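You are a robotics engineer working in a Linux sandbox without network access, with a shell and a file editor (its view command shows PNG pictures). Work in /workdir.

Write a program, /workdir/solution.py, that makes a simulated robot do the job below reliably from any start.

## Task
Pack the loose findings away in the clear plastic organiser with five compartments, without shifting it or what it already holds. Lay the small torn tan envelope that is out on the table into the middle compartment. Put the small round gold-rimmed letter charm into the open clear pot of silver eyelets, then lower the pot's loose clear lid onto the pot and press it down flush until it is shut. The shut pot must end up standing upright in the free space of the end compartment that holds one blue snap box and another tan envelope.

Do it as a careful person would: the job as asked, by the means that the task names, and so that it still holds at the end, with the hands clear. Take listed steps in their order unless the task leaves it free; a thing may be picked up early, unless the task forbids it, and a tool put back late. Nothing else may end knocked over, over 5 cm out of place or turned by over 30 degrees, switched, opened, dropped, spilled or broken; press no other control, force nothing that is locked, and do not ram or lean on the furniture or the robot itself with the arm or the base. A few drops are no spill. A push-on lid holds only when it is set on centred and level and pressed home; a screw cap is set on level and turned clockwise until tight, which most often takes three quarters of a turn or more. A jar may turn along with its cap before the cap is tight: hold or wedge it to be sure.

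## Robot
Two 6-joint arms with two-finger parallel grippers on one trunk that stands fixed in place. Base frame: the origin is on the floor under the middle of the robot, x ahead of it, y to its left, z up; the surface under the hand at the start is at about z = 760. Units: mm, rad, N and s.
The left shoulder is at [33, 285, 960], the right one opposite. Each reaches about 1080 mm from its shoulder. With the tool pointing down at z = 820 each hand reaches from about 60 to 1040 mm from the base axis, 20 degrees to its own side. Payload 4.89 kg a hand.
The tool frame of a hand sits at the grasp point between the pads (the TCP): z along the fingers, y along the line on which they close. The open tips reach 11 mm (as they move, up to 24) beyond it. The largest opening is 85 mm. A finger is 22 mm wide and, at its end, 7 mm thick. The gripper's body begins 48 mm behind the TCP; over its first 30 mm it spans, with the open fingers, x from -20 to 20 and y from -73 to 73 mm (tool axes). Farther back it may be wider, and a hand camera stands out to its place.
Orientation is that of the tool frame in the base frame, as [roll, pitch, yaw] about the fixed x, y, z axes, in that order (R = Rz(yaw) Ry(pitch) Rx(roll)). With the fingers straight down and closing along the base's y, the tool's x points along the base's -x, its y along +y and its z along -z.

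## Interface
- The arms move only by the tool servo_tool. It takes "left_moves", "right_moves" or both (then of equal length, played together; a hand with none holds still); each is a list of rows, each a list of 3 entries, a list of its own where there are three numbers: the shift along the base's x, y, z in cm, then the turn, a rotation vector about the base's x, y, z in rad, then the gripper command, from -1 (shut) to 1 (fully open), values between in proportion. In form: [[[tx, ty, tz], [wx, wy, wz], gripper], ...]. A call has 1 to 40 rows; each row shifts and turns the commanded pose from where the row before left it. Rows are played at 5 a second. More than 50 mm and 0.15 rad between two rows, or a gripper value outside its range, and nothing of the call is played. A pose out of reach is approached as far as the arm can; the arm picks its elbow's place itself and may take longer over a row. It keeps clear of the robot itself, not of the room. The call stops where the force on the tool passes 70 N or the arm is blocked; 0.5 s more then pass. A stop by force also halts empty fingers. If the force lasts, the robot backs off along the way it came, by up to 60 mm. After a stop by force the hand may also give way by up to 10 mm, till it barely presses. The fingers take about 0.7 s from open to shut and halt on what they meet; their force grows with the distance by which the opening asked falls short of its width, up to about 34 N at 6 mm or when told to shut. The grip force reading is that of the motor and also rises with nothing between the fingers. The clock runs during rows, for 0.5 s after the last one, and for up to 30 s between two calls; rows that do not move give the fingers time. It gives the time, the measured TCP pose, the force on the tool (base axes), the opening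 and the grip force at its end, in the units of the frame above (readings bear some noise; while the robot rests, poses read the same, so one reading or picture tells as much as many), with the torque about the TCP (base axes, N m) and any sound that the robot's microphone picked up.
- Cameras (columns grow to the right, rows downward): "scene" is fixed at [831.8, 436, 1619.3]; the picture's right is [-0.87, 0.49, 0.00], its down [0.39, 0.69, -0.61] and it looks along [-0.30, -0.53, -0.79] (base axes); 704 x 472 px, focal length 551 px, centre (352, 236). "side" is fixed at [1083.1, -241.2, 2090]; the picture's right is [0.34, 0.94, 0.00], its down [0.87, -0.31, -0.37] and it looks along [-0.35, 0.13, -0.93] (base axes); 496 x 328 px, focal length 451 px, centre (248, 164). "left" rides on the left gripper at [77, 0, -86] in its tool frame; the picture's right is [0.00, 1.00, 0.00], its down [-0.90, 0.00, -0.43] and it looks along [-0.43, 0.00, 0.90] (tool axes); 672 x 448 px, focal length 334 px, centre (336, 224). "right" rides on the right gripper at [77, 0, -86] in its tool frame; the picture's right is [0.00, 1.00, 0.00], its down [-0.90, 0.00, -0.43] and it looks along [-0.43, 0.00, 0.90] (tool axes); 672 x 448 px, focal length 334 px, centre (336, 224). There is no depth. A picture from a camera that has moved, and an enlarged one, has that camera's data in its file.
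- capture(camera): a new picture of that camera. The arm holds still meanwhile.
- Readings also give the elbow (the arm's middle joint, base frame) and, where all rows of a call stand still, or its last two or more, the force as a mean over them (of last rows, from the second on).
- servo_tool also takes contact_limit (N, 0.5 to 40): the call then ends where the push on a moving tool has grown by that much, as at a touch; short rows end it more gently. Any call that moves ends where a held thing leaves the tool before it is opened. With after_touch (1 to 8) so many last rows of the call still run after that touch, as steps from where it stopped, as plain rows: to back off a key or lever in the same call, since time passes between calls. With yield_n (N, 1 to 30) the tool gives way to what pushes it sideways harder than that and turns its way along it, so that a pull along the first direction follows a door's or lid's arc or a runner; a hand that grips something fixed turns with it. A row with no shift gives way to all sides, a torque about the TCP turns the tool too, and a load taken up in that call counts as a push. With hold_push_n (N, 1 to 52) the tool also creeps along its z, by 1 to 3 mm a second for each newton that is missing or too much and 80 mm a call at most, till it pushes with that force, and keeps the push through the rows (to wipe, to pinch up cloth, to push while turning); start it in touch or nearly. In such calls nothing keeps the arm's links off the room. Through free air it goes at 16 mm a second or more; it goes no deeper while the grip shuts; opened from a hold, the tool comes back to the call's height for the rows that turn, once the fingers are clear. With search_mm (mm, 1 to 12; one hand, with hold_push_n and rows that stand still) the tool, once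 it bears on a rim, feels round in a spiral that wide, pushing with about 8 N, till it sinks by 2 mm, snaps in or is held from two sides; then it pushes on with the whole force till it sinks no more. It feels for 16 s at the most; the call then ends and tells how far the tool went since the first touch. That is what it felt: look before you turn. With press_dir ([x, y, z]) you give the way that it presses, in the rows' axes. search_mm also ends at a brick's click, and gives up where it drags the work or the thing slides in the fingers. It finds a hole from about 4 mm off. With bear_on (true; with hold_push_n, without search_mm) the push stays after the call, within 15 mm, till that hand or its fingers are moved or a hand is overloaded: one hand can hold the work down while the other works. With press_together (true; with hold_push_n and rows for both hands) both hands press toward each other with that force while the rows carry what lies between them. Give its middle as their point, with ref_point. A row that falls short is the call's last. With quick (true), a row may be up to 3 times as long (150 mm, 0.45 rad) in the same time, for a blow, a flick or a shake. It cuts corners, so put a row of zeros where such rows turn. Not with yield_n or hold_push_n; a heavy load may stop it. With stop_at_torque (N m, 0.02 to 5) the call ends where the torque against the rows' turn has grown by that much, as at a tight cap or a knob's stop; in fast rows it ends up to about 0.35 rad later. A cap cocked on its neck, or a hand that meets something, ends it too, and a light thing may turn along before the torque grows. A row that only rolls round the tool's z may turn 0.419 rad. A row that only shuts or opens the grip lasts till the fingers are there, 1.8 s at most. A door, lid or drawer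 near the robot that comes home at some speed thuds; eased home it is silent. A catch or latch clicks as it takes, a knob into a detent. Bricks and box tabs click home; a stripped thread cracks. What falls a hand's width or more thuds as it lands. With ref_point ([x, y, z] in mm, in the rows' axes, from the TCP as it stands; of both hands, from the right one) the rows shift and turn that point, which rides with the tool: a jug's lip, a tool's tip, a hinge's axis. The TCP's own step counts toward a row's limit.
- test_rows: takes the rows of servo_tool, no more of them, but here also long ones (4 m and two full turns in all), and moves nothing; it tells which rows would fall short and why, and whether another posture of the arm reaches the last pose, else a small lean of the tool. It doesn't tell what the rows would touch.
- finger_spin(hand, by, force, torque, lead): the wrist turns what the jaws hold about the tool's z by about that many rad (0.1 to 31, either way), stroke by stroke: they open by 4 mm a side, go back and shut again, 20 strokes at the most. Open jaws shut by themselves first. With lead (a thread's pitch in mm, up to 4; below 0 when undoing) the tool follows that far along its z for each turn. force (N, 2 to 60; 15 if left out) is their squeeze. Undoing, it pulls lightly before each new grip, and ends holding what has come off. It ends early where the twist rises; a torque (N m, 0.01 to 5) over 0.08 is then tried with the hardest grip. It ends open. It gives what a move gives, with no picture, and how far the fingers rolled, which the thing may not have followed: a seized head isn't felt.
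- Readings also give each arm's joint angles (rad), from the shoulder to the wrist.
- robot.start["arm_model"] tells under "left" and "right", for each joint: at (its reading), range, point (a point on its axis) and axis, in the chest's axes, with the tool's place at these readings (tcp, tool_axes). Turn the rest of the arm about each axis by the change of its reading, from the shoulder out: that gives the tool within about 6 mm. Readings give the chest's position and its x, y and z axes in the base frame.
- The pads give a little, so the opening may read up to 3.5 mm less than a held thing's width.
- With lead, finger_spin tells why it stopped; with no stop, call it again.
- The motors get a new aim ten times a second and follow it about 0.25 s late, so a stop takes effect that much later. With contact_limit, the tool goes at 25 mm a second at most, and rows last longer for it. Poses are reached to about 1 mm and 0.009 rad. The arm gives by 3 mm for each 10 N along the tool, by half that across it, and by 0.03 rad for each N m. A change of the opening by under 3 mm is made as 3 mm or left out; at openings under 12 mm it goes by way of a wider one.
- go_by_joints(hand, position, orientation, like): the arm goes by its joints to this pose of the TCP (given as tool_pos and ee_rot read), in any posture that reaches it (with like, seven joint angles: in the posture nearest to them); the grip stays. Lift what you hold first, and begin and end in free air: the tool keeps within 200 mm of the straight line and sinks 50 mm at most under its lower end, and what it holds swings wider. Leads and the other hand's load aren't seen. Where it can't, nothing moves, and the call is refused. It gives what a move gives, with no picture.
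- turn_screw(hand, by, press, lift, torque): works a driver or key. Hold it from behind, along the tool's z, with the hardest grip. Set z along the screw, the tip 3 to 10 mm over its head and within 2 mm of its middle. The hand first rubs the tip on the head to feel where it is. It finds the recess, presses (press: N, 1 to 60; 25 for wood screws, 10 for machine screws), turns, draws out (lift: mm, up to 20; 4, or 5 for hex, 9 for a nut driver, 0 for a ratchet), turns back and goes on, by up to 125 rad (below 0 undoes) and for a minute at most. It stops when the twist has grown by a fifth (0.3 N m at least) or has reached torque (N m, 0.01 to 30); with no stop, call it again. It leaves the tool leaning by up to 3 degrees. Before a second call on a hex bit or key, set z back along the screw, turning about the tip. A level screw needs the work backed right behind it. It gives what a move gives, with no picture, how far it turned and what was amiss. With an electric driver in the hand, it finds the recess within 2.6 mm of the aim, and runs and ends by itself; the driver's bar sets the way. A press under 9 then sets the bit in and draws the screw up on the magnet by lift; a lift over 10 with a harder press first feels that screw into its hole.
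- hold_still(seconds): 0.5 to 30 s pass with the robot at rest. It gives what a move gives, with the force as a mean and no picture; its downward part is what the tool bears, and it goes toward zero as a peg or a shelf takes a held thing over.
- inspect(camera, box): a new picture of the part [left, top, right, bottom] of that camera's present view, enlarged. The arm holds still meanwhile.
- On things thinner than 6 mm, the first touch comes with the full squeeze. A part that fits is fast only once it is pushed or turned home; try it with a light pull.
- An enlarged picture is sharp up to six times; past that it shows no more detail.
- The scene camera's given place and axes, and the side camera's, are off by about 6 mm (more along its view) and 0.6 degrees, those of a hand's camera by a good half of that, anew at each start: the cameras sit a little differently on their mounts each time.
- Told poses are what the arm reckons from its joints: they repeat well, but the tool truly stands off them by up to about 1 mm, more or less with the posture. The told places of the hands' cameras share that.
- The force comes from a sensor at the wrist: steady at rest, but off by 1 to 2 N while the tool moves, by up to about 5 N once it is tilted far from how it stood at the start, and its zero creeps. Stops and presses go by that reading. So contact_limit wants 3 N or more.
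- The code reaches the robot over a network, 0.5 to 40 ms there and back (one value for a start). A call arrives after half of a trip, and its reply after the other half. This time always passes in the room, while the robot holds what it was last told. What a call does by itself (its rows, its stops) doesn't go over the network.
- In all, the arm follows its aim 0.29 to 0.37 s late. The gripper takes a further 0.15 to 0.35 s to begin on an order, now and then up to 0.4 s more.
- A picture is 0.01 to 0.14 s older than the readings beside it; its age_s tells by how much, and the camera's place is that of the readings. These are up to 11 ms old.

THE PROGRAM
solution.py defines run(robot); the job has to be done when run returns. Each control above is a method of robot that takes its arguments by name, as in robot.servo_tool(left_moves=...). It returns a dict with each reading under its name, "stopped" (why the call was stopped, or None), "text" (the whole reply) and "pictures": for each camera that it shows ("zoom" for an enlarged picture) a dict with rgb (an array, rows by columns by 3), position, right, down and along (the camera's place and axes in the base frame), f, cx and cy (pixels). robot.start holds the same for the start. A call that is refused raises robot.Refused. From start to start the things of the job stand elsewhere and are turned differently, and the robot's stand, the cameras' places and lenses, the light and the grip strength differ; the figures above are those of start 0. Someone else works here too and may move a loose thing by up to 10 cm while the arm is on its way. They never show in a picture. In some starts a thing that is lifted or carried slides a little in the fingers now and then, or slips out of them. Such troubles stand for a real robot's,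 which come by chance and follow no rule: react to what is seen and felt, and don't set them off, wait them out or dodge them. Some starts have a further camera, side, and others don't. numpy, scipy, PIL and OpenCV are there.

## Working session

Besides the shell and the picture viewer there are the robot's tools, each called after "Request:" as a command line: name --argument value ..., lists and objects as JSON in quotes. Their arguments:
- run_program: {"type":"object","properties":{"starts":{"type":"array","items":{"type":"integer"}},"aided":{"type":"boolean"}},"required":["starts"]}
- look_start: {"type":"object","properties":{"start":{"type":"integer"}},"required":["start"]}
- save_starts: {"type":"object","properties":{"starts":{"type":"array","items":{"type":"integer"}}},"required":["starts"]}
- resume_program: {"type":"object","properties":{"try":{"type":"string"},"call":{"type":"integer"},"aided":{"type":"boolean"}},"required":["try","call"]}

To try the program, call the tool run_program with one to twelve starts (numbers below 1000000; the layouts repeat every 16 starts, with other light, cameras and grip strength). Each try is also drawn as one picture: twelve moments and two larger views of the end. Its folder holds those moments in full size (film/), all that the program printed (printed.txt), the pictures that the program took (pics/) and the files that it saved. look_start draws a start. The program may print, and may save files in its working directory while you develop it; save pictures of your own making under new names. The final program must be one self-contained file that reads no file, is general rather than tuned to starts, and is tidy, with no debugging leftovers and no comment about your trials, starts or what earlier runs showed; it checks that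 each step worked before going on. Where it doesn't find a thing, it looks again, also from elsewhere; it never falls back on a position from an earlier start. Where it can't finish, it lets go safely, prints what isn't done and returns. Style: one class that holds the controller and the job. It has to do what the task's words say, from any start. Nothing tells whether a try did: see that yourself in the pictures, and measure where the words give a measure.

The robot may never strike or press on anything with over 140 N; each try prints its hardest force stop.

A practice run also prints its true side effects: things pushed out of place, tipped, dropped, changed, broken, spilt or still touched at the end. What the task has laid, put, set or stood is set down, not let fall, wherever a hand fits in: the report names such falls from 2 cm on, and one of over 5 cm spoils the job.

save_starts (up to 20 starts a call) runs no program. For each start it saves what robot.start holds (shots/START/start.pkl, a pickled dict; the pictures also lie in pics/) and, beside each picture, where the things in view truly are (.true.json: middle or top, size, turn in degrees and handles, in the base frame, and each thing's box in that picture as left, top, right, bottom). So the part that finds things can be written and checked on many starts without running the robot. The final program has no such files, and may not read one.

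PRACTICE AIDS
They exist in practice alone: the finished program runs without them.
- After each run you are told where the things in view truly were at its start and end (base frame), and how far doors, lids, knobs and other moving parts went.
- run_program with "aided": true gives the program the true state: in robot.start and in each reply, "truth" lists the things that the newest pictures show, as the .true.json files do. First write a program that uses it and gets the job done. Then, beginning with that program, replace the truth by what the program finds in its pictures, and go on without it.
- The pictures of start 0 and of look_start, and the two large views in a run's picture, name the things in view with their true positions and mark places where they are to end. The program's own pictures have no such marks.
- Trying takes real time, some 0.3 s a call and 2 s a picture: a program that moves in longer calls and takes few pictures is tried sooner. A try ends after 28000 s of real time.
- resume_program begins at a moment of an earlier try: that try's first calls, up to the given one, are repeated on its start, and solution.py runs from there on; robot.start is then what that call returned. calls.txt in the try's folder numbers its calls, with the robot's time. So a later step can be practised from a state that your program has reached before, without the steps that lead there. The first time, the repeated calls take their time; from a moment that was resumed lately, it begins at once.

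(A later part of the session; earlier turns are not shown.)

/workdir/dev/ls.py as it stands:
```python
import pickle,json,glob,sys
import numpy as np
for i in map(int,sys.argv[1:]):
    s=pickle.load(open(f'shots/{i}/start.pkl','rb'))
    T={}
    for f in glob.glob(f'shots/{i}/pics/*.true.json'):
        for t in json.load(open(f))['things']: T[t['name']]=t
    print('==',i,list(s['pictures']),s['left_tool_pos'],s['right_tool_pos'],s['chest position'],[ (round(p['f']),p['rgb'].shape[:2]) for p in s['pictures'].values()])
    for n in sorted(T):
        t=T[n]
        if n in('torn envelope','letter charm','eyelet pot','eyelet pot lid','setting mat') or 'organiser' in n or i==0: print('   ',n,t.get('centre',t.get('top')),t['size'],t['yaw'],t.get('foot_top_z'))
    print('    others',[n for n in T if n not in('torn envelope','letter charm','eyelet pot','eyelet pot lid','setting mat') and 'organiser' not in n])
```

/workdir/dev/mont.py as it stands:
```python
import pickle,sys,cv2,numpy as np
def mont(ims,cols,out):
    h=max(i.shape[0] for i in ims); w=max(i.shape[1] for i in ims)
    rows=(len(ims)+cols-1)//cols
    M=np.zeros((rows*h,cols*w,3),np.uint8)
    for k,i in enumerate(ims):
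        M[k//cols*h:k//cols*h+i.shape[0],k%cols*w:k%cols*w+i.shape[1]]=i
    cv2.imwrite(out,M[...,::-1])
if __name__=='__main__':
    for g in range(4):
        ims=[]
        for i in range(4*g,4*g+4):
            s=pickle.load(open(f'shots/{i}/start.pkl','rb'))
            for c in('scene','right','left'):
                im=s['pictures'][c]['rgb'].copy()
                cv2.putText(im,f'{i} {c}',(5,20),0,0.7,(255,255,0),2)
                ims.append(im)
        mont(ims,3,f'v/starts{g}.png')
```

View /workdir/v/starts0.png

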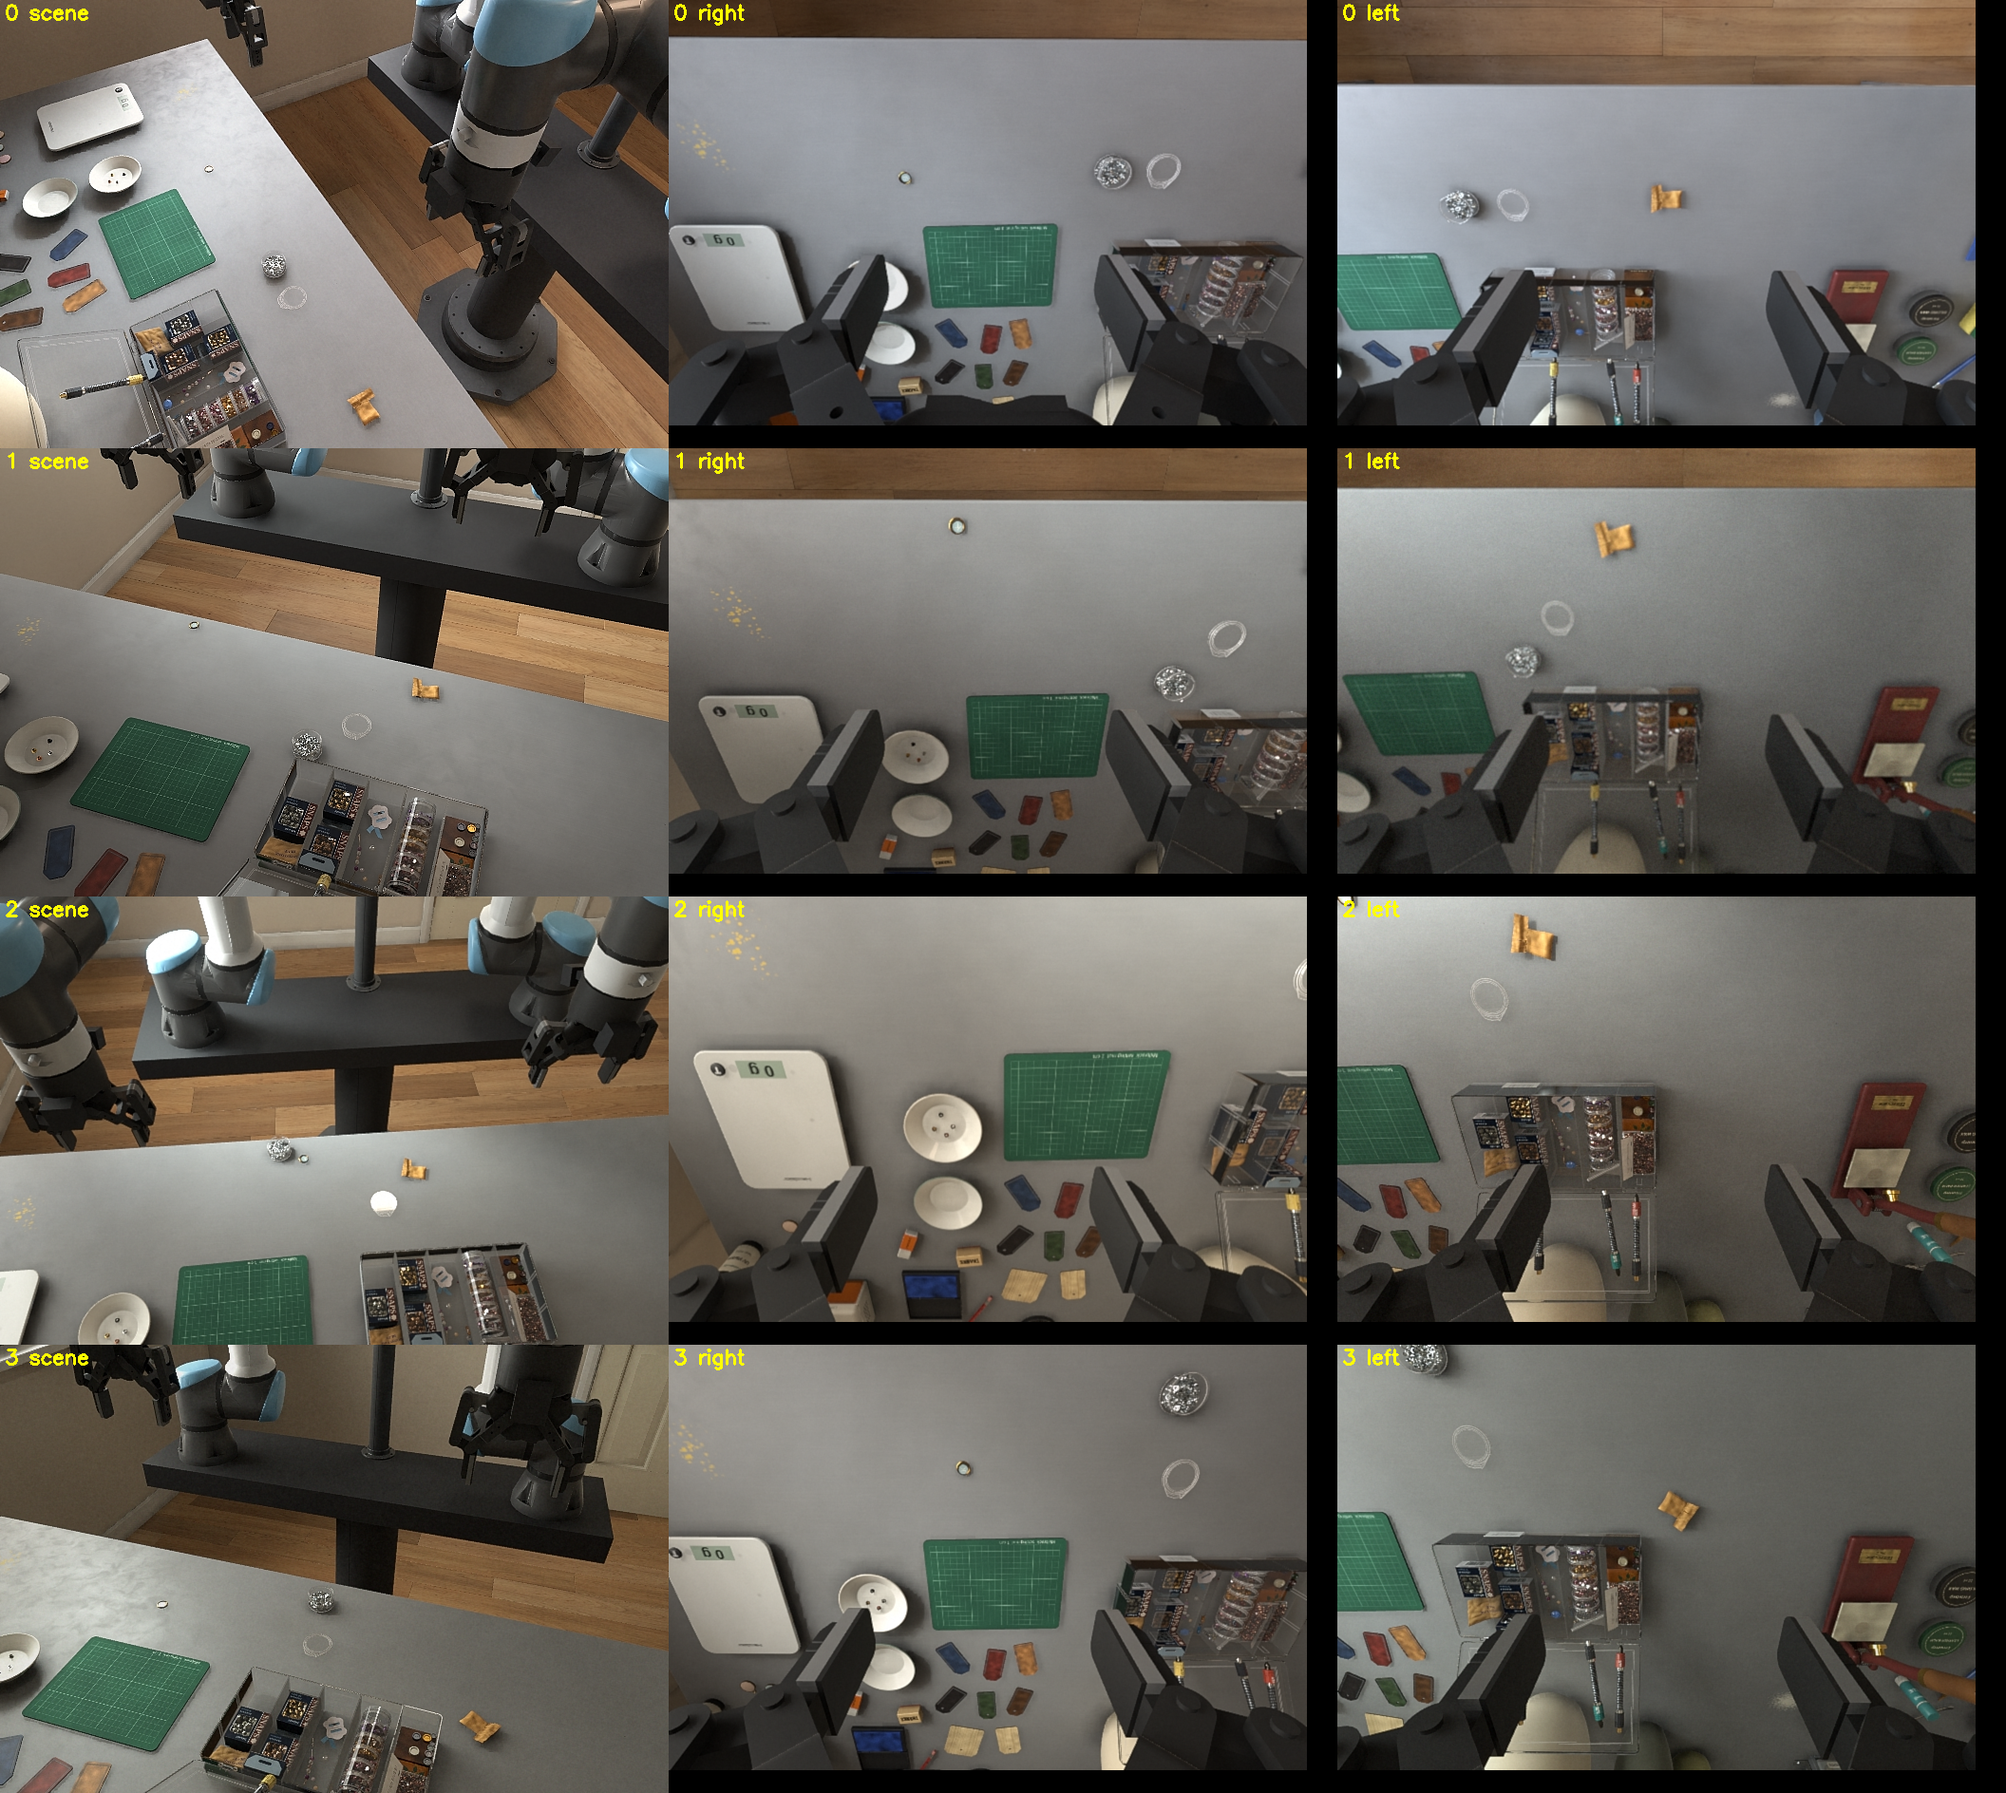

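View /workdir/v/starts2.png

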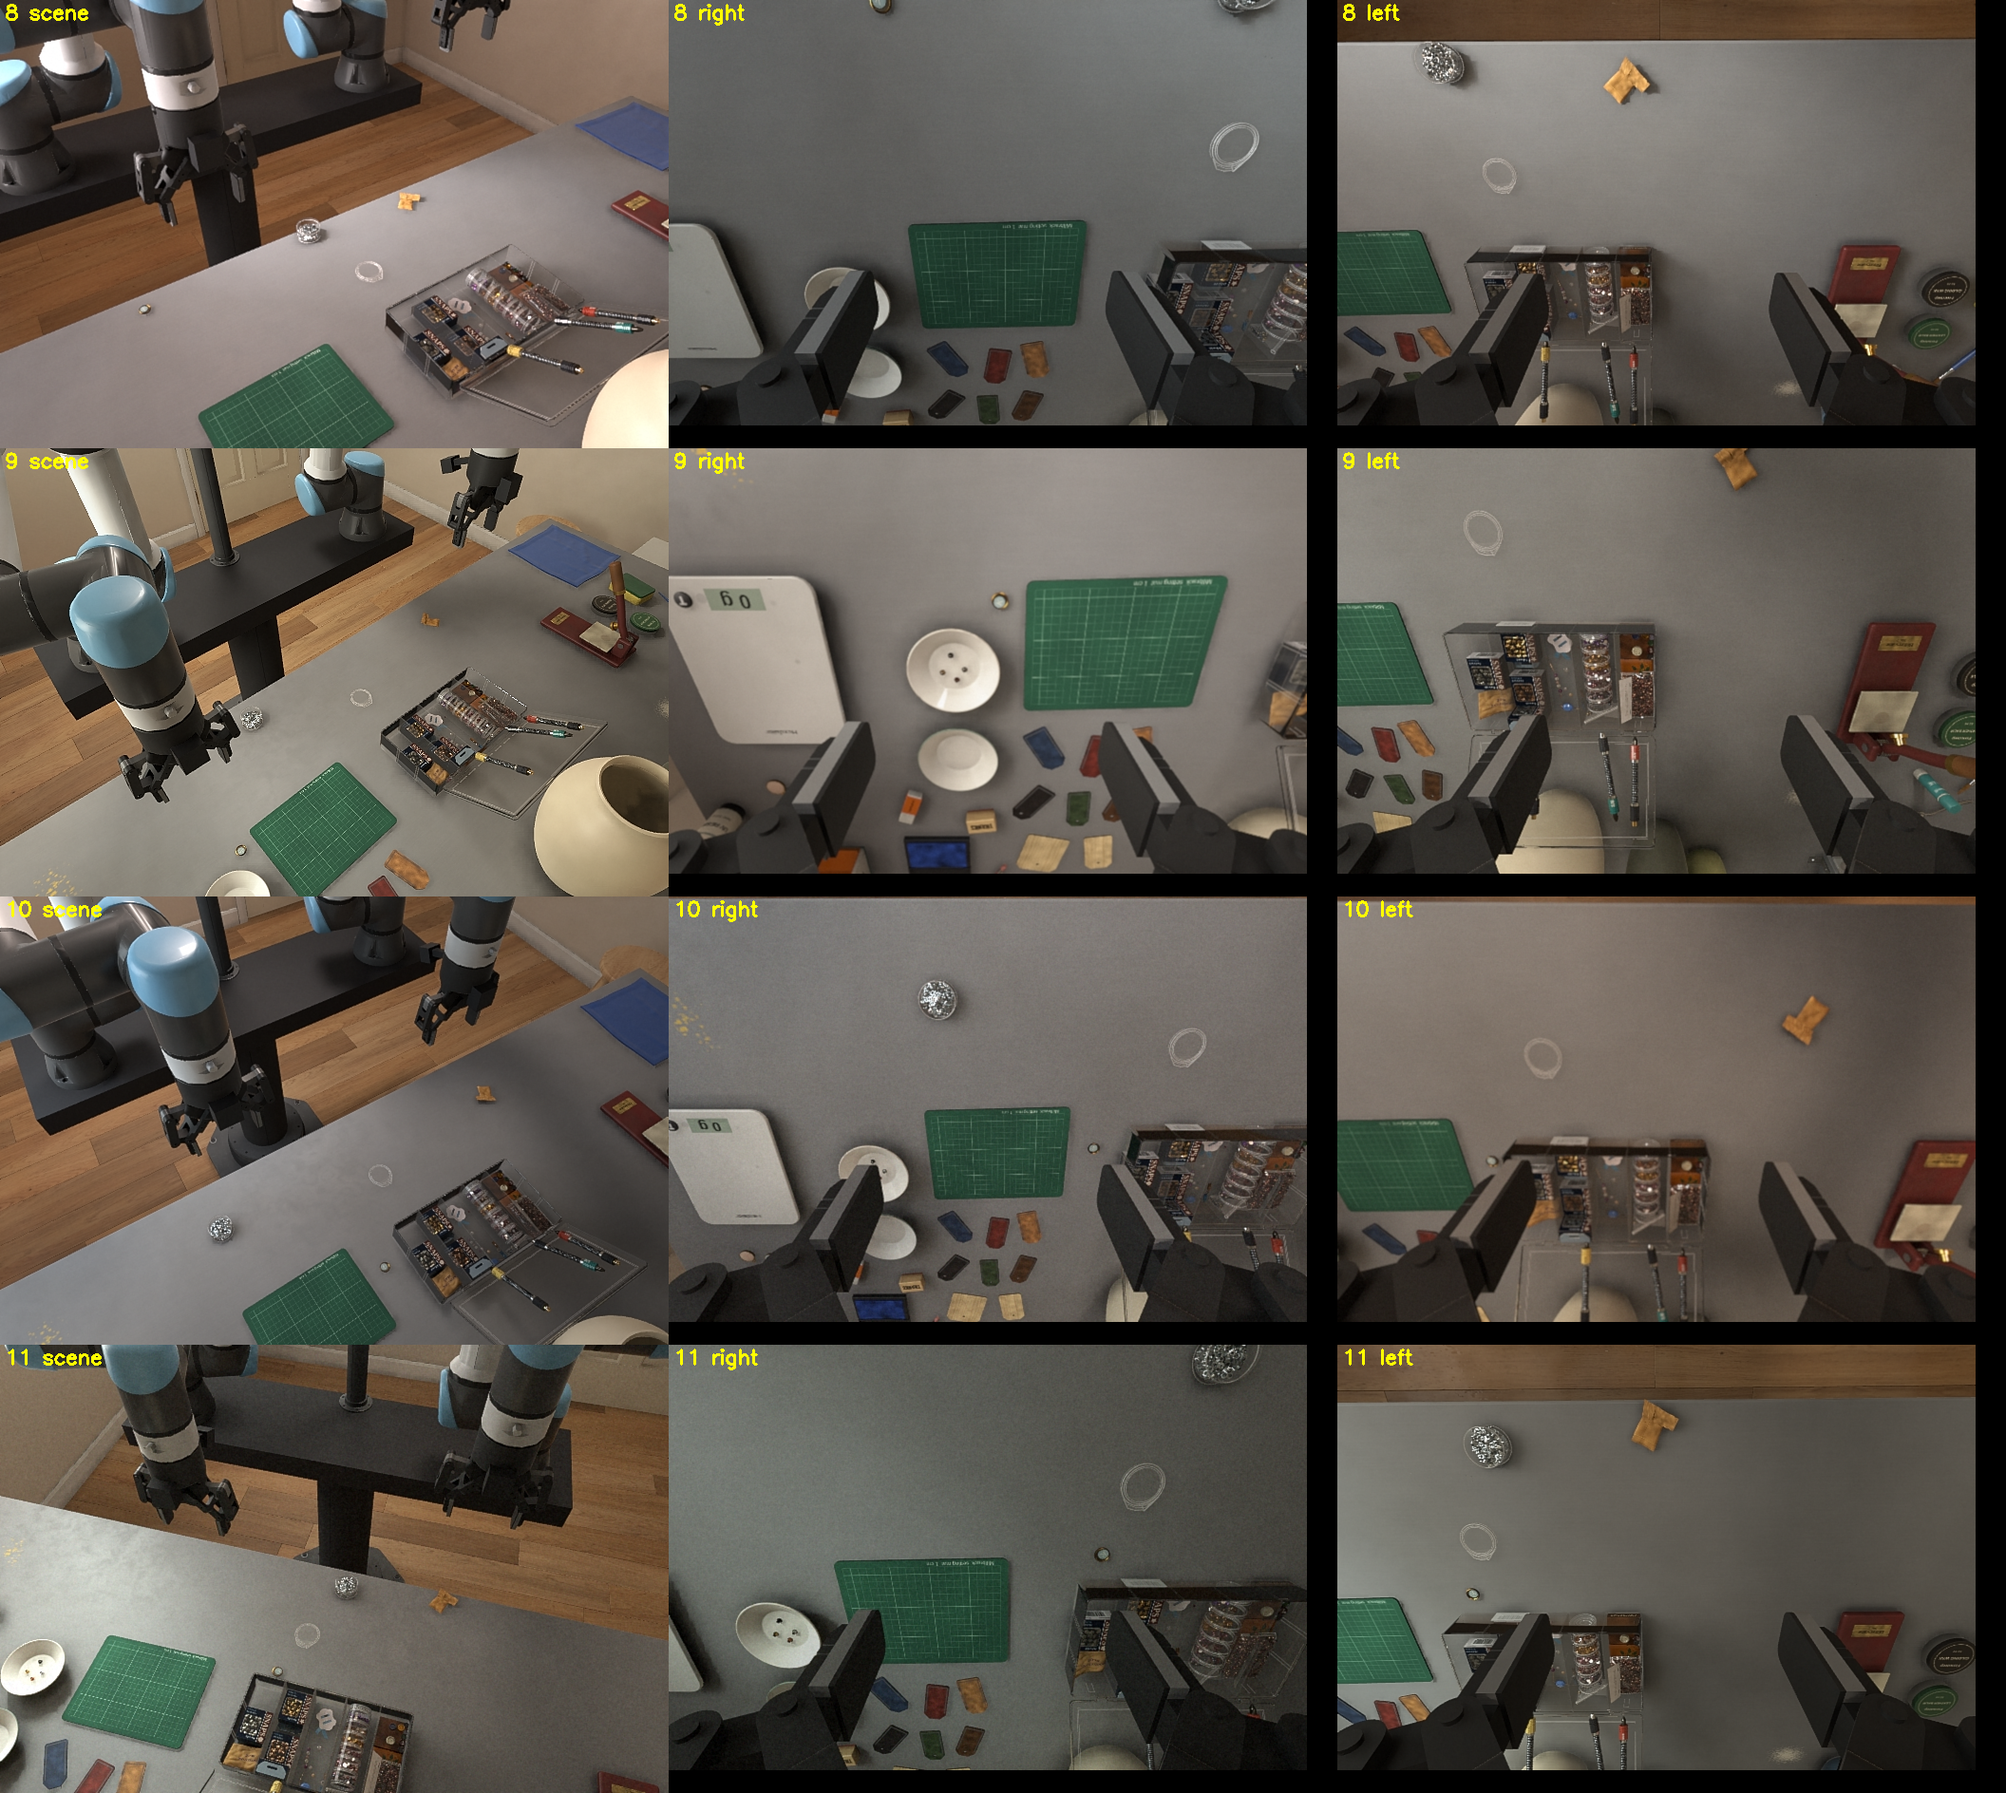

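```bash
cd /workdir; cat > dev/base.py <<'E'
import math, pickle, time
import numpy as np, cv2
from scipy.spatial.transform import Rotation as Rot

def down(yaw=0.0, pitch=0.0):
    return Rot.from_euler('z', yaw) * Rot.from_euler('y', pitch) * Rot.from_matrix(np.diag([-1., 1., -1.]))

class B:
    def __init__(s, robot):
        s.r = robot; s.last = robot.start
        s.pos = {h: np.array(robot.start[h+'_tool_pos'], float) for h in ('left','right')}
        s.rot = {h: Rot.from_euler('xyz', robot.start[h+'_ee_rot']) for h in ('left','right')}
        s.g = {h: min(1,robot.start[h+'_width']/42.5-1) for h in ('left','right')}
        s.n = 0
    def P(s,h): return np.array(s.last[h+'_tool_pos'],float)
    def R(s,h): return Rot.from_euler('xyz', s.last[h+'_ee_rot'])
    def move(s, h, p=None, R=None, w=None, step=40., rest=0, tag='', **kw):
        p = s.pos[h] if p is None else np.array(p, float)
        R = s.rot[h] if R is None else R
        if w is not None: s.g[h] = float(np.clip(w/42.5-1,-1,1))
        d = p - s.pos[h]; rv = (R*s.rot[h].inv()).as_rotvec()
        n = max(1, math.ceil(np.linalg.norm(d)/step), math.ceil(np.linalg.norm(rv)/0.14))
        rows = [[list(d/n/10), list(rv/n), s.g[h]]]*n + [[[0,0,0],[0,0,0],s.g[h]]]*rest
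        while rows:
            o = s.r.servo_tool(**{h+'_moves': rows[:40]}, **kw); rows = rows[40:]
            s.last = o
            if o['stopped']: break
        s.pos[h] = p; s.rot[h] = R
        if o['stopped']: s.pos[h] = s.P(h); s.rot[h]=s.R(h)
        print(tag, h, 'aim', np.round(p,1), 'at', o[h+'_tool_pos'], o[h+'_ee_rot'], 'F', o[h+'_force'], 'T',o[h+'_torque'],'w', o[h+'_width'], o[h+'_finger_force'], 'stop', o['stopped'], 't', o['clock'], list(o.get('pictures',{})))
        return o
    def save(s, name, pic):
        pickle.dump(pic, open(f'{name}.pkl','wb'))
    def snap(s, cam, name):
        o = s.r.capture(camera=cam); pic = o['pictures'][cam]; s.save(name, pic); return pic
    def zoom(s, cam, box, name):
        o = s.r.inspect(camera=cam, box=[int(b) for b in box]); pic = o['pictures']['zoom']; s.save(name, pic); return pic
    def look(s, h, target, dist, yaw=0., pitch=0.):
        R = down(yaw, pitch)
        cam = np.array(target,float) - dist*R.apply([-0.43,0,0.903])
        return s.move(h, cam - R.apply([77,0,-86]), R, rest=1)
def proj(pic, p):
    d = np.asarray(p,float) - pic['position']
    z = d@pic['along']
    return np.stack([pic['cx']+pic['f']*(d@pic['right'])/z, pic['cy']+pic['f']*(d@pic['down'])/z],-1)
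E
cat > dev/x1.py <<'E'
def run(robot):
    b = B(robot)
    T = {t['name']: t for t in robot.start['truth']}
    print(robot.start['truth'])
    b.move('left', [500, 420, 1100])
    b5 = np.array(T['organiser fifth bay']['top']); b3 = np.array(T['organiser third bay']['top'])
    o = b.look('right', b3, 300, 0, 0.44); print(o['text']); print(o.keys())
    b.snap('right', 'org_top')
    p=b.zoom('right', [168,112,504,336], 'org_top_z')
    print({k:(v.shape if k=='rgb' else v) for k,v in p.items()})
    b.look('right', b5+[-30,0,0], 220, 0, 0.44)
    b.snap('right', 'b5_top')
    b.zoom('right', [168,112,504,336], 'b5_top_z')
    b.look('right', b5+[-30,0,0], 240, 0, -0.3)
    b.snap('right', 'b5_obl')
    b.zoom('right', [168,112,504,336], 'b5_obl_z')
    b.look('right', b5+[-30,0,0], 240, 1.57, -0.3)
    b.snap('right', 'b5_side')
    b.zoom('right', [168,112,504,336], 'b5_side_z')
    for n in ('eyelet pot','eyelet pot lid','letter charm','torn envelope'):
        c = T[n]['centre']; k=n.split()[-1]
        b.move('right', b.pos['right']*[1,1,0]+[0,0,900])
        b.look('right', c, 200, 0, 0.44)
        b.snap('right', k+'_top')
        b.zoom('right', [252,168,420,280], k+'_top_z')
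        b.look('right', c, 200, 0.8, -0.6)
        b.snap('right', k+'_obl')
        b.zoom('right', [252,168,420,280], k+'_obl_z')
E
cat dev/base.py dev/x1.py > solution.py
```

```text
(no output)
```

Request:
run_program --starts '[0]' --aided true

```text
start 0: the program ran to its end; ended at 42 s after 41 calls; force stops 0; side effects: none; picture: runs/002_start0/film.png
truly, at the start (base frame, mm): torn envelope middle [640.0, 207.0, 765.0], turned -179.0 degrees; organiser third bay top [848.0, 49.0, 762.0], turned -90.0 degrees; letter charm middle [665.0, -416.0, 761.0], turned 137.0 degrees; eyelet pot middle [651.0, -109.0, 773.0], turned 40.0 degrees; organiser fifth bay top [848.0, -59.0, 762.0], turned -90.0 degrees; setting mat middle [830.0, -285.0, 761.0], turned -89.0 degrees; gem jar lid middle [779.0, 103.0, 782.0], turned -90.0 degrees; brass button middle [786.0, 175.0, 774.0], turned -70.0 degrees; navy button middle [787.0, 161.0, 774.0], turned -70.0 degrees; eyelet pot lid middle [653.0, -30.0, 762.0], turned -90.0 degrees; purple gem jar middle [792.0, 103.0, 782.0], turned -90.0 degrees
truly, at the end (base frame, mm): torn envelope middle [640.0, 207.0, 765.0], turned -179.0 degrees; organiser third bay top [848.0, 49.0, 762.0], turned -90.0 degrees; letter charm middle [665.0, -416.0, 761.0], turned 137.0 degrees; eyelet pot middle [651.0, -109.0, 773.0], turned 40.0 degrees; organiser fifth bay top [848.0, -59.0, 762.0], turned -90.0 degrees; eyelet pot lid middle [653.0, -30.0, 762.0], turned -90.0 degrees; gem jar lid middle [779.0, 103.0, 782.0], turned -90.0 degrees; purple gem jar middle [792.0, 103.0, 782.0], turned -90.0 degrees; gold star snap box middle [807.0, -5.0, 773.0], turned -91.0 degrees; ribbon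 slide middle [807.0, 48.0, 763.0], turned -90.0 degrees; navy button middle [787.0, 161.0, 774.0], turned -70.0 degrees; brass button middle [786.0, 175.0, 774.0], turned -70.0 degrees; topaz gem jar middle [812.0, 103.0, 782.0], turned -90.0 degrees; brad box middle [799.0, 162.0, 767.0], turned -90.0 degrees; cream button middle [811.0, 162.0, 774.0], turned -70.0 degrees; maroon button middle [810.0, 181.0, 774.0], turned -70.0 degrees
truly, parts that move: yellow setter grip slides from 0 (shut) to 40 (open) mm: -0 at the start, -0 to -0 on the way, -0 at the end; bead scale tare button slides from 0 (shut) to 2 (open) mm: -0 at the start, -0 to -0 on the way, -0 at the end
ht': array([5.0e-04, 1.0e+00, 3.4e-03]), 'down': array([ 0.9877, -0.001 ,  0.1566]), 'along': array([ 0.1566,  0.0033, -0.9877]), 'f': 667.8, 'cx': 336.0, 'cy': 224.0, 'age_s': 0.09, 'rgb': (448, 672, 3)}
 right aim [850.1 -59.  871.4] at [748.7, -175.0, 928.9] [3.138, -0.29, 3.14] F [0.6, -1.2, 1.0] T [0.15, 0.05, -0.08] w 85.3 0.1 stop None t 6.4 []
 right aim [754.3 -59.  879.1] at [652.8, -174.7, 936.5] [3.14, 0.456, -3.14] F [-0.3, 0.3, -0.6] T [-0.04, -0.09, 0.03] w 85.3 0.1 stop None t 8.6 []
 right aim [ 817.9 -122.7  879.1] at [716.8, -238.0, 936.7] [-3.142, 0.454, -1.569] F [1.1, -0.7, 0.6] T [0.06, 0.12, -0.01] w 85.3 0.0 stop None t 11.9 []
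 right aim [ 817.9 -122.7  900. ] at [716.8, -238.0, 957.1] [3.141, 0.452, -1.571] F [1.8, -0.7, 0.2] T [0.08, 0.21, 0.04] w 85.3 0.1 stop None t 12.9 []
 right aim [ 683.2 -109.   862.4] at [581.7, -224.2, 919.7] [3.138, -0.286, -3.136] F [0.9, -1.5, 0.6] T [0.2, 0.11, -0.1] w 85.3 0.1 stop None t 16.4 []
 right aim [ 608.6 -152.6  846. ] at [506.5, -267.9, 903.3] [-3.14, 0.752, -2.337] F [0.9, -0.5, 0.3] T [0.02, 0.06, 0.09] w 85.3 0.0 stop None t 19.3 []
 right aim [ 608.6 -152.6  900. ] at [506.1, -267.5, 957.3] [-3.142, 0.751, -2.339] F [0.7, -0.1, -0.4] T [0.03, -0.01, 0.03] w 85.3 0.0 stop None t 20.4 []
 right aim [685.2 -30.  851.4] at [583.4, -144.8, 908.7] [-3.142, -0.291, -3.136] F [0.5, -1.4, 0.3] T [0.18, 0.05, -0.1] w 85.3 0.0 stop None t 23.3 []
 right aim [610.6 -73.6 835. ] at [508.3, -188.5, 892.5] [-3.14, 0.752, -2.337] F [0.5, 0.3, -0.1] T [-0.03, -0.01, 0.0] w 85.3 0.1 stop None t 26.3 []
 right aim [610.6 -73.6 900. ] at [508.6, -188.5, 957.8] [-3.141, 0.75, -2.34] F [0.7, -0.4, 0.2] T [0.05, 0.02, 0.06] w 85.3 0.1 stop None t 27.4 []
 right aim [ 697.2 -416.   850.4] at [595.1, -530.9, 907.6] [3.138, -0.288, -3.14] F [0.7, -0.9, 0.4] T [0.12, 0.08, -0.08] w 85.3 0.1 stop None t 30.3 []
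 right aim [ 622.6 -459.6  834. ] at [520.7, -574.7, 891.9] [-3.138, 0.754, -2.337] F [0.8, 0.2, 0.2] T [-0.02, 0.04, 0.03] w 85.3 0.1 stop None t 33.2 []
 right aim [ 622.6 -459.6  900. ] at [520.2, -574.3, 957.4] [-3.14, 0.752, -2.339] F [0.1, -0.3, -0.6] T [0.08, -0.09, 0.01] w 85.3 0.0 stop None t 34.4 []
 right aim [672.2 207.  854.4] at [569.7, 92.2, 911.3] [3.14, -0.285, -3.14] F [0.9, -1.3, 0.4] T [0.17, 0.11, -0.09] w 85.3 0.0 stop None t 38.7 []
 right aim [597.6 163.4 838. ] at [494.4, 47.6, 895.7] [-3.142, 0.754, -2.339] F [0.9, -0.5, 0.2] T [0.04, 0.04, 0.09] w 85.3 0.0 stop None t 41.6 []
```

```bash
cd /workdir; ls runs/002_start0 runs/002_start0/*/ | head -90 | tr '\n' ' '; cut -c1-900 runs/002_start0/printed.txt | sed -n 2,32p; head -8 runs/002_start0/calls.txt | cut -c1-300
```

```text
runs/002_start0: b5_obl.pkl b5_obl_z.pkl b5_side.pkl b5_side_z.pkl b5_top.pkl b5_top_z.pkl calls.txt charm_obl.pkl charm_obl_z.pkl charm_top.pkl charm_top_z.pkl envelope_obl.pkl envelope_obl_z.pkl envelope_top.pkl envelope_top_z.pkl film film.png lid_obl.pkl lid_obl_z.pkl lid_top.pkl lid_top_z.pkl org_top.pkl org_top_z.pkl pics pot_obl.pkl pot_obl_z.pkl pot_top.pkl pot_top_z.pkl printed.txt solution.py  runs/002_start0/film/: 00_0s.png 01_6s.png 02_6s.png 03_12s.png 04_19s.png 05_19s.png 06_26s.png 07_26s.png 08_33s.png 09_39s.png 10_39s.png 11_42s.png  runs/002_start0/pics/: 000_left.json 000_left.png 000_right.json 000_right.png 000_scene.json 000_scene.png 000_side.json 000_side.png 003_right.json 003_right.png 004_zoom.json 004_zoom.png 007_right.json 007_right.png 008_zoom.json 008_zoom.png 010_right.json 010_right.png 011_zoom.json 011_zoom.png 014_right.json 014_right.png 015_zoom.json 015_zoom.png 018_right.json 018_right.png 019_zoom.json 019_zoom.png 022_right.json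 022_right.png 023_zoom.json 023_zoom.png 026_right.json 026_right.png 027_zoom.json 027_zoom.png 030_right.json 030_right.png 031_zoom.json 031_zoom.png 034_right.json 034_right.png 035_zoom.json  left aim [ 500.  420. 1100.] at [500.0, 420.8, 1100.4] [-3.136, 0.002, 3.141] F [0.7, 0.5, 0.9] T [-0.07, 0.09, -0.02] w 85.3 0.1 stop None t 1.9 []
 right aim [879.7  49.  951.4] at [778.8, -66.4, 1008.6] [3.138, -0.288, -3.142] F [0.8, -1.4, 1.0] T [0.16, 0.07, -0.09] w 85.3 0.0 stop None t 4.6 []
clock: 4.6
left_tool_pos: [500.1, 420.4, 1100.5]
left_ee_rot: [-3.142, 0.002, -3.142]
left_force: [1.2, -0.5, 0.6]
left_torque: [0.06, 0.16, -0.03]
left_width: 85.3
left_finger_force: 0.0
left_joint angles: [-0.311, -0.169, 0.0, 1.833, 1.665, 1.569, -0.311]
left_elbow: [-6.1, 392.1, 1379.2]
right_tool_pos: [778.8, -66.4, 1008.6]
right_ee_rot: [3.138, -0.288, -3.142]
right_force: [0.8, -1.4, 1.0]
right_torque: [0.16, 0.07, -0.09]
right_width: 85.3
right_finger_force: 0.0
right_joint angles: [0.265, 1.155, 0.0, 0.058, 0.937, 1.494, 0.255]
right_elbow: [434.1, -310.9, 1131.0]
right hand out of reach, approached as far as the arm can: row 9 (row 9: joint 3 at its end (1 is at the shoulder); short by 16.0 mm and 0.017 rad)
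right joints allow a turn about the tool's z of: [2.793, -3.316]
chest position: [-0.3, -0.1, 960.0]
chest axes: [[1.0, 0.0001, 0.0001], [-0.0001, 1.0, 0.0], [-0.0001, 0.0, 1.0]]
dict_keys(['stopped', 'text', 'clock', 'left_tool_pos', 'left_ee_rot', 'left_force', 'left_torque', 'left_width', 'left_finger_force', 'left_joint angles', 'left_elbow', 'right_tool_pos', 'right_ee_rot', 'right_force', 'right_torque', 'right_width', 'right_finger_force', 'right_joint angles', 'right_elbow', 'right hand out of reach, approached as far as the arm can', "right joints allow a turn about the tool's z of", 'chest position', 'chest axes', 'truth', 'pictures'])
{'position': array([ 730.3,  -66.8, 1111.8]), 'right': array([5.0e-04, 1.0e+00, 3.4e-03]), 'down': array([ 0.9877, -0.001 ,  0.1566]), 'along': array([ 0.1566,  0.0033, -0.9877]), 'f': 667.8, 'cx': 336.0, 'cy': 224.0, 'age_s': 0.09, 'rgb': (448, 672, 3)}
 right aim [850.1 -59.  871.4] at [748.7, -175.0, 928.9] [3.138, -0.29, 3.14] F [0.6, -1.2, 1.0] T [0.15, 0.05, -0.08] w 85.3 0.1 stop None t 6.4 []
 right aim [754.3 -59.  879.1] at [652.8, -174.7, 936.5] [3.14, 0.456, -3.14] F [-0.3, 0.3, -0.6] T [-0.04, -0.09, 0.03] w 85.3 0.1 stop None t 8.6 []
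 right aim [ 817.9 -122.7  879.1] at [716.8, -238.0, 936.7] [-3.142, 0.454, -1.569] F [1.1, -0.7, 0.6] T [0.06, 0.12, -0.01] w 85.3 0.0 stop None t 11.9 []
 right aim [ 817.9 -122.7  900. ] at [716.8, -238.0, 957.1] [3.141, 0.452, -1.571] F [1.8, -0.7, 0.2] T [0.08, 0.21, 0.04] w 85.3 0.1 stop None t 12.9 []
 right aim [ 683.2 -109.   862.4] at [581.7, -224.2, 919.7] [3.138, -0.286, -3.136] F [0.9, -1.5, 0.6] T [0.2, 0.11, -0.1] w 85.3 0.1 stop None t 16.4 []
 right aim [ 608.6 -152.6  846. ] at [506.5, -267.9, 903.3] [-3.14, 0.752, -2.337] F [0.9, -0.5, 0.3] T [0.02, 0.06, 0.09] w 85.3 0.0 stop None t 19.3 []
1 1.9 s servo_tool
2 4.6 s servo_tool
3 4.6 s capture
4 4.6 s inspect
5 6.4 s servo_tool
6 6.4 s capture
7 6.5 s inspect
8 8.6 s servo_tool
```

```bash
cd /workdir; cat > dev/show.py <<'E'
import sys,pickle,cv2,numpy as np
sys.path.insert(0,'dev')
from mont import mont
# usage: show.py out cols scale files...
out,cols,sc=sys.argv[1],int(sys.argv[2]),float(sys.argv[3])
ims=[]
for f in sys.argv[4:]:
    im=pickle.load(open(f,'rb'))['rgb'] if f.endswith('.pkl') else cv2.imread(f)[...,::-1]
    im=cv2.resize(np.ascontiguousarray(im),None,fx=sc,fy=sc,interpolation=cv2.INTER_AREA if sc<1 else cv2.INTER_CUBIC)
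    cv2.putText(im,'/'.join(f.split('/')[-3:])[-34:].replace('pics/',''),(3,12),0,0.4,(255,255,0),1)
    ims.append(im)
mont(ims,cols,out)
E
cat > dev/x1.py <<'E'
def run(robot):
    b = B(robot)
    T = {t['name']: t for t in robot.start['truth']}
    b.move('left', [400, 480, 1100])
    b5 = np.array(T['organiser fifth bay']['top']); b3 = np.array(T['organiser third bay']['top'])
    b.look('right', b3, 260, 0, -0.44);
    b.snap('right', 'org_top')
    p=b.zoom('right', [168,112,504,336], 'org_top_z')
    b.look('right', b5+[-30,0,0], 220, 0, -0.44)
    b.snap('right', 'b5_top')
    b.zoom('right', [168,112,504,336], 'b5_top_z')
    b.look('right', b5+[-30,0,0], 240, 0, 0.4)
    b.snap('right', 'b5_obl')
    b.zoom('right', [168,112,504,336], 'b5_obl_z')
    b.look('right', b5+[-30,0,0], 240, 1.57, 0.4)
    b.snap('right', 'b5_side')
    b.zoom('right', [168,112,504,336], 'b5_side_z')
    for n in ('eyelet pot','eyelet pot lid','letter charm','torn envelope'):
        c = T[n]['centre']; k=n.split()[-1]
        b.move('right', b.pos['right']*[1,1,0]+[0,0,900])
        b.look('right', c, 200, 0, -0.44)
        b.snap('right', k+'_top')
        b.zoom('right', [252,168,420,280], k+'_top_z')
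        b.look('right', c, 200, 0.0, 0.6)
        b.snap('right', k+'_obl')
        b.zoom('right', [252,168,420,280], k+'_obl_z')
E
python3 - <<'E'
import sys; sys.path.insert(0,'/workdir/dev')
from base import *
for p in(0.44,-0.44): print(p,down(0,p).apply([-0.43,0,0.903]))
E
python3 dev/ls.py 4 | head -3; sed -i 's/        if o\[.stopped.\]: s.pos/        if o["stopped"] or any("out of reach" in k for k in o): print("SHORT"); s.pos/' dev/base.py; grep -n SHORT dev/base.py
```

```text
0.44 [ 0.00441988  0.         -1.00014472]
-0.44 [ 0.77366655  0.         -0.63383678]
== 4 ['scene', 'right', 'left', 'side'] [544.3, 131.7, 1096.5] [666.7, -418.5, 1047.0] [0.1, 0.1, 960.0] [(648, (472, 704)), (334, (448, 672)), (334, (448, 672)), (384, (328, 496))]
    eyelet pot [535.0, -336.0, 773.0] [45.0, 45.0, 27.0] 47.0 [760.0, 787.0]
    eyelet pot lid [553.0, 20.0, 762.0] [48.0, 54.0, 5.0] -90.0 [760.0, 765.0]
29:        if o["stopped"] or any("out of reach" in k for k in o): print("SHORT"); s.pos[h] = s.P(h); s.rot[h]=s.R(h)
```

```bash
cd /workdir; cat > dev/x1.py <<'E'
def run(robot):
    b = B(robot)
    T = {t['name']: t for t in robot.start['truth']}
    b.move('left', [400, 480, 1100])
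    b5 = np.array(T['organiser fifth bay']['top']); b3 = np.array(T['organiser third bay']['top'])
    b.look('right', b5+[0,30,0], 260, 0, 0.3);
    b.snap('right', 'org_top')
    p=b.zoom('right', [168,112,504,336], 'org_top_z')
    b.look('right', b5+[-20,0,0], 220, 0, 0.44)
    b.snap('right', 'b5_top')
    b.zoom('right', [168,112,504,336], 'b5_top_z')
    b.look('right', b5+[-30,0,0], 240, 0, -0.4)
    b.snap('right', 'b5_obl')
    b.zoom('right', [168,112,504,336], 'b5_obl_z')
    b.look('right', b5+[-10,0,20], 260, 1.57, -0.6)
    b.snap('right', 'b5_side')
    b.zoom('right', [168,112,504,336], 'b5_side_z')
    for n in ('eyelet pot','eyelet pot lid','letter charm','torn envelope'):
        c = T[n]['centre']; k=n.split()[-1]
        b.move('right', b.pos['right']*[1,1,0]+[0,0,900])
        b.look('right', c, 200, 0, 0.44)
        b.snap('right', k+'_top')
        b.zoom('right', [252,168,420,280], k+'_top_z')
        b.look('right', c, 230, 0.0, -0.7)
        b.snap('right', k+'_obl')
        b.zoom('right', [280,187,392,261], k+'_obl_z')
E
cat dev/base.py dev/x1.py > solution.py
```

```text
(no output)
```

Request:
run_program --starts '[4]' --aided true

```text
start 4: the program ran to its end; ended at 40 s after 41 calls; force stops 0; side effects: none; picture: runs/003_start4/film.png
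truly, at the start (base frame, mm): torn envelope middle [543.0, 198.0, 765.0], turned -150.0 degrees; organiser third bay top [748.0, 99.0, 762.0], turned -90.0 degrees; letter charm middle [610.0, -116.0, 761.0], turned 41.0 degrees; eyelet pot middle [535.0, -336.0, 773.0], turned 47.0 degrees; organiser fifth bay top [748.0, -9.0, 762.0], turned -90.0 degrees; black eyelet middle [734.0, -434.0, 770.0], turned -90.0 degrees; eyelet dish middle [750.0, -430.0, 772.0], turned -90.0 degrees; gem jar lid middle [679.0, 153.0, 782.0], turned -90.0 degrees; setting mat middle [730.0, -235.0, 761.0], turned -88.0 degrees; purple gem jar middle [692.0, 153.0, 782.0], turned -90.0 degrees; eyelet pot lid middle [553.0, 20.0, 762.0], turned -90.0 degrees; sorting dish middle [885.0, -430.0, 772.0], turned -90.0 degrees; topaz gem jar middle [712.0, 153.0, 782.0], turned -90.0 degrees; navy button middle [687.0, 211.0, 774.0], turned -70.0 degrees; brass button middle [686.0, 225.0, 774.0], turned -70.0 degrees; amber gem jar middle [732.0, 153.0, 782.0], turned -90.0 degrees
truly, at the end (base frame, mm): torn envelope middle [543.0, 198.0, 765.0], turned -150.0 degrees; organiser third bay top [748.0, 99.0, 762.0], turned -90.0 degrees; letter charm middle [610.0, -116.0, 761.0], turned 41.0 degrees; eyelet pot middle [535.0, -336.0, 773.0], turned 47.0 degrees; organiser fifth bay top [748.0, -9.0, 762.0], turned -90.0 degrees; eyelet pot lid middle [553.0, 20.0, 762.0], turned -90.0 degrees; gem jar lid middle [679.0, 153.0, 782.0], turned -90.0 degrees; brass button middle [686.0, 225.0, 774.0], turned -70.0 degrees; navy button middle [687.0, 211.0, 774.0], turned -70.0 degrees; purple gem jar middle [692.0, 153.0, 782.0], turned -90.0 degrees; green button middle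 [699.0, 232.0, 774.0], turned -70.0 degrees; brad box middle [699.0, 212.0, 767.0], turned -90.0 degrees; cream button middle [711.0, 212.0, 774.0], turned -70.0 degrees; maroon button middle [710.0, 232.0, 774.0], turned -70.0 degrees; topaz gem jar middle [712.0, 153.0, 782.0], turned -90.0 degrees; black button middle [721.0, 232.0, 773.0], turned -70.0 degrees
truly, parts that move: bead scale tare button slides from 0 (shut) to 2 (open) mm: -0 at the start, -0 to -0 on the way, -0 at the end; yellow setter grip slides from 0 (shut) to 40 (open) mm: -0 at the start, -0 to -0 on the way, -0 at the end; organiser lid turns from 0 (shut) to 144 (open) degrees: 144.1 at the start, 144.1 to 144.1 on the way, 144.1 at the end
T [0.21, 0.12, 0.0] w 85.3 0.0 stop None t 2.7 []
 right aim [758.7  21.  914.4] at [758.5, 20.9, 914.4] [-3.138, -0.298, 3.141] F [0.8, 0.0, -0.7] T [0.02, 0.13, -0.01] w 85.3 0.0 stop None t 6.1 []
 right aim [760.1  -9.  871.4] at [759.4, -9.8, 872.1] [3.138, -0.434, -3.14] F [0.3, -0.6, -0.5] T [0.1, 0.1, -0.05] w 85.3 0.1 stop None t 7.6 []
 right aim [643.   -9.  872.2] at [643.5, -9.4, 873.2] [3.141, 0.4, -3.138] F [0.3, 0.1, 0.8] T [-0.02, 0.05, 0.0] w 85.3 0.0 stop None t 9.9 []
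 right aim [ 737.9 -121.7  885.1] at [738.2, -122.1, 886.8] [-3.142, 0.602, -1.572] F [0.3, 1.1, -0.6] T [-0.08, 0.02, -0.02] w 85.3 0.1 stop None t 13.2 []
 right aim [ 737.9 -121.7  900. ] at [738.3, -122.3, 900.9] [-3.141, 0.6, -1.574] F [0.5, 1.1, -1.1] T [-0.02, 0.04, 0.0] w 85.3 0.0 stop None t 14.2 []
 right aim [ 567.2 -336.   862.4] at [568.1, -336.4, 863.0] [3.141, -0.44, 3.14] F [1.2, 0.1, -1.5] T [0.02, 0.27, 0.0] w 85.3 0.0 stop None t 17.6 []
SHORT
 right aim [ 439.9 -336.   852. ] at [451.7, -337.1, 853.3] [3.138, 0.605, 3.138] F [0.3, 0.2, 1.3] T [-0.04, 0.09, -0.02] w 85.3 0.1 stop None t 20.2 []
 right aim [ 451.7 -337.1  900. ] at [451.8, -337.0, 899.7] [3.138, 0.605, 3.138] F [-0.2, -0.4, 0.7] T [0.02, -0.02, 0.01] w 85.3 0.1 stop None t 21.3 []
 right aim [585.2  20.  851.4] at [584.1, 20.2, 850.9] [-3.14, -0.44, -3.138] F [-0.2, -0.4, -0.3] T [0.07, 0.04, -0.03] w 85.3 0.1 stop None t 24.1 []
 right aim [457.9  20.  841. ] at [457.4, 19.6, 840.5] [-3.136, 0.702, -3.135] F [-0.2, 0.0, 1.4] T [-0.03, 0.05, -0.01] w 85.3 0.1 stop None t 26.9 []
 right aim [457.9  20.  900. ] at [457.8, 20.2, 899.3] [-3.134, 0.702, -3.135] F [-0.1, -0.4, 0.8] T [0.0, 0.02, 0.03] w 85.3 0.0 stop None t 28.0 []
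 right aim [ 642.2 -116.   850.4] at [642.2, -116.2, 849.8] [3.136, -0.443, -3.133] F [-0.3, -0.2, -0.9] T [0.03, 0.04, -0.02] w 85.3 0.0 stop None t 30.7 []
 right aim [ 514.9 -116.   840. ] at [515.0, -115.4, 838.9] [-3.138, 0.696, -3.135] F [-0.2, 0.2, 1.4] T [-0.05, 0.06, -0.02] w 85.3 0.1 stop None t 33.4 []
 right aim [ 514.9 -116.   900. ] at [515.0, -115.5, 898.6] [-3.138, 0.698, -3.134] F [-0.5, -0.1, 0.7] T [-0.01, -0.05, 0.01] w 85.3 0.1 stop None t 34.5 []
 right aim [575.2 198.  854.4] at [575.8, 198.3, 852.6] [3.14, -0.441, -3.138] F [0.8, -0.8, -0.9] T [0.12, 0.17, -0.04] w 85.3 0.0 stop None t 37.2 []
 right aim [447.9 198.  844. ] at [448.4, 198.5, 842.0] [-3.135, 0.703, -3.135] F [0.4, 0.3, 1.6] T [-0.05, 0.14, -0.02] w 85.3 0.1 stop None t 39.9 []
```

```bash
cd /workdir; R=runs/003_start4; python3 dev/show.py v/a.png 2 1 $R/org_top.pkl $R/b5_top_z.pkl $R/b5_obl_z.pkl $R/b5_side_z.pkl;  python3 dev/show.py v/b.png 4 0.7 $R/{pot,lid,charm,envelope}_top_z.pkl $R/{pot,lid,charm,envelope}_obl_z.pkl
```

```text
(no output)
```

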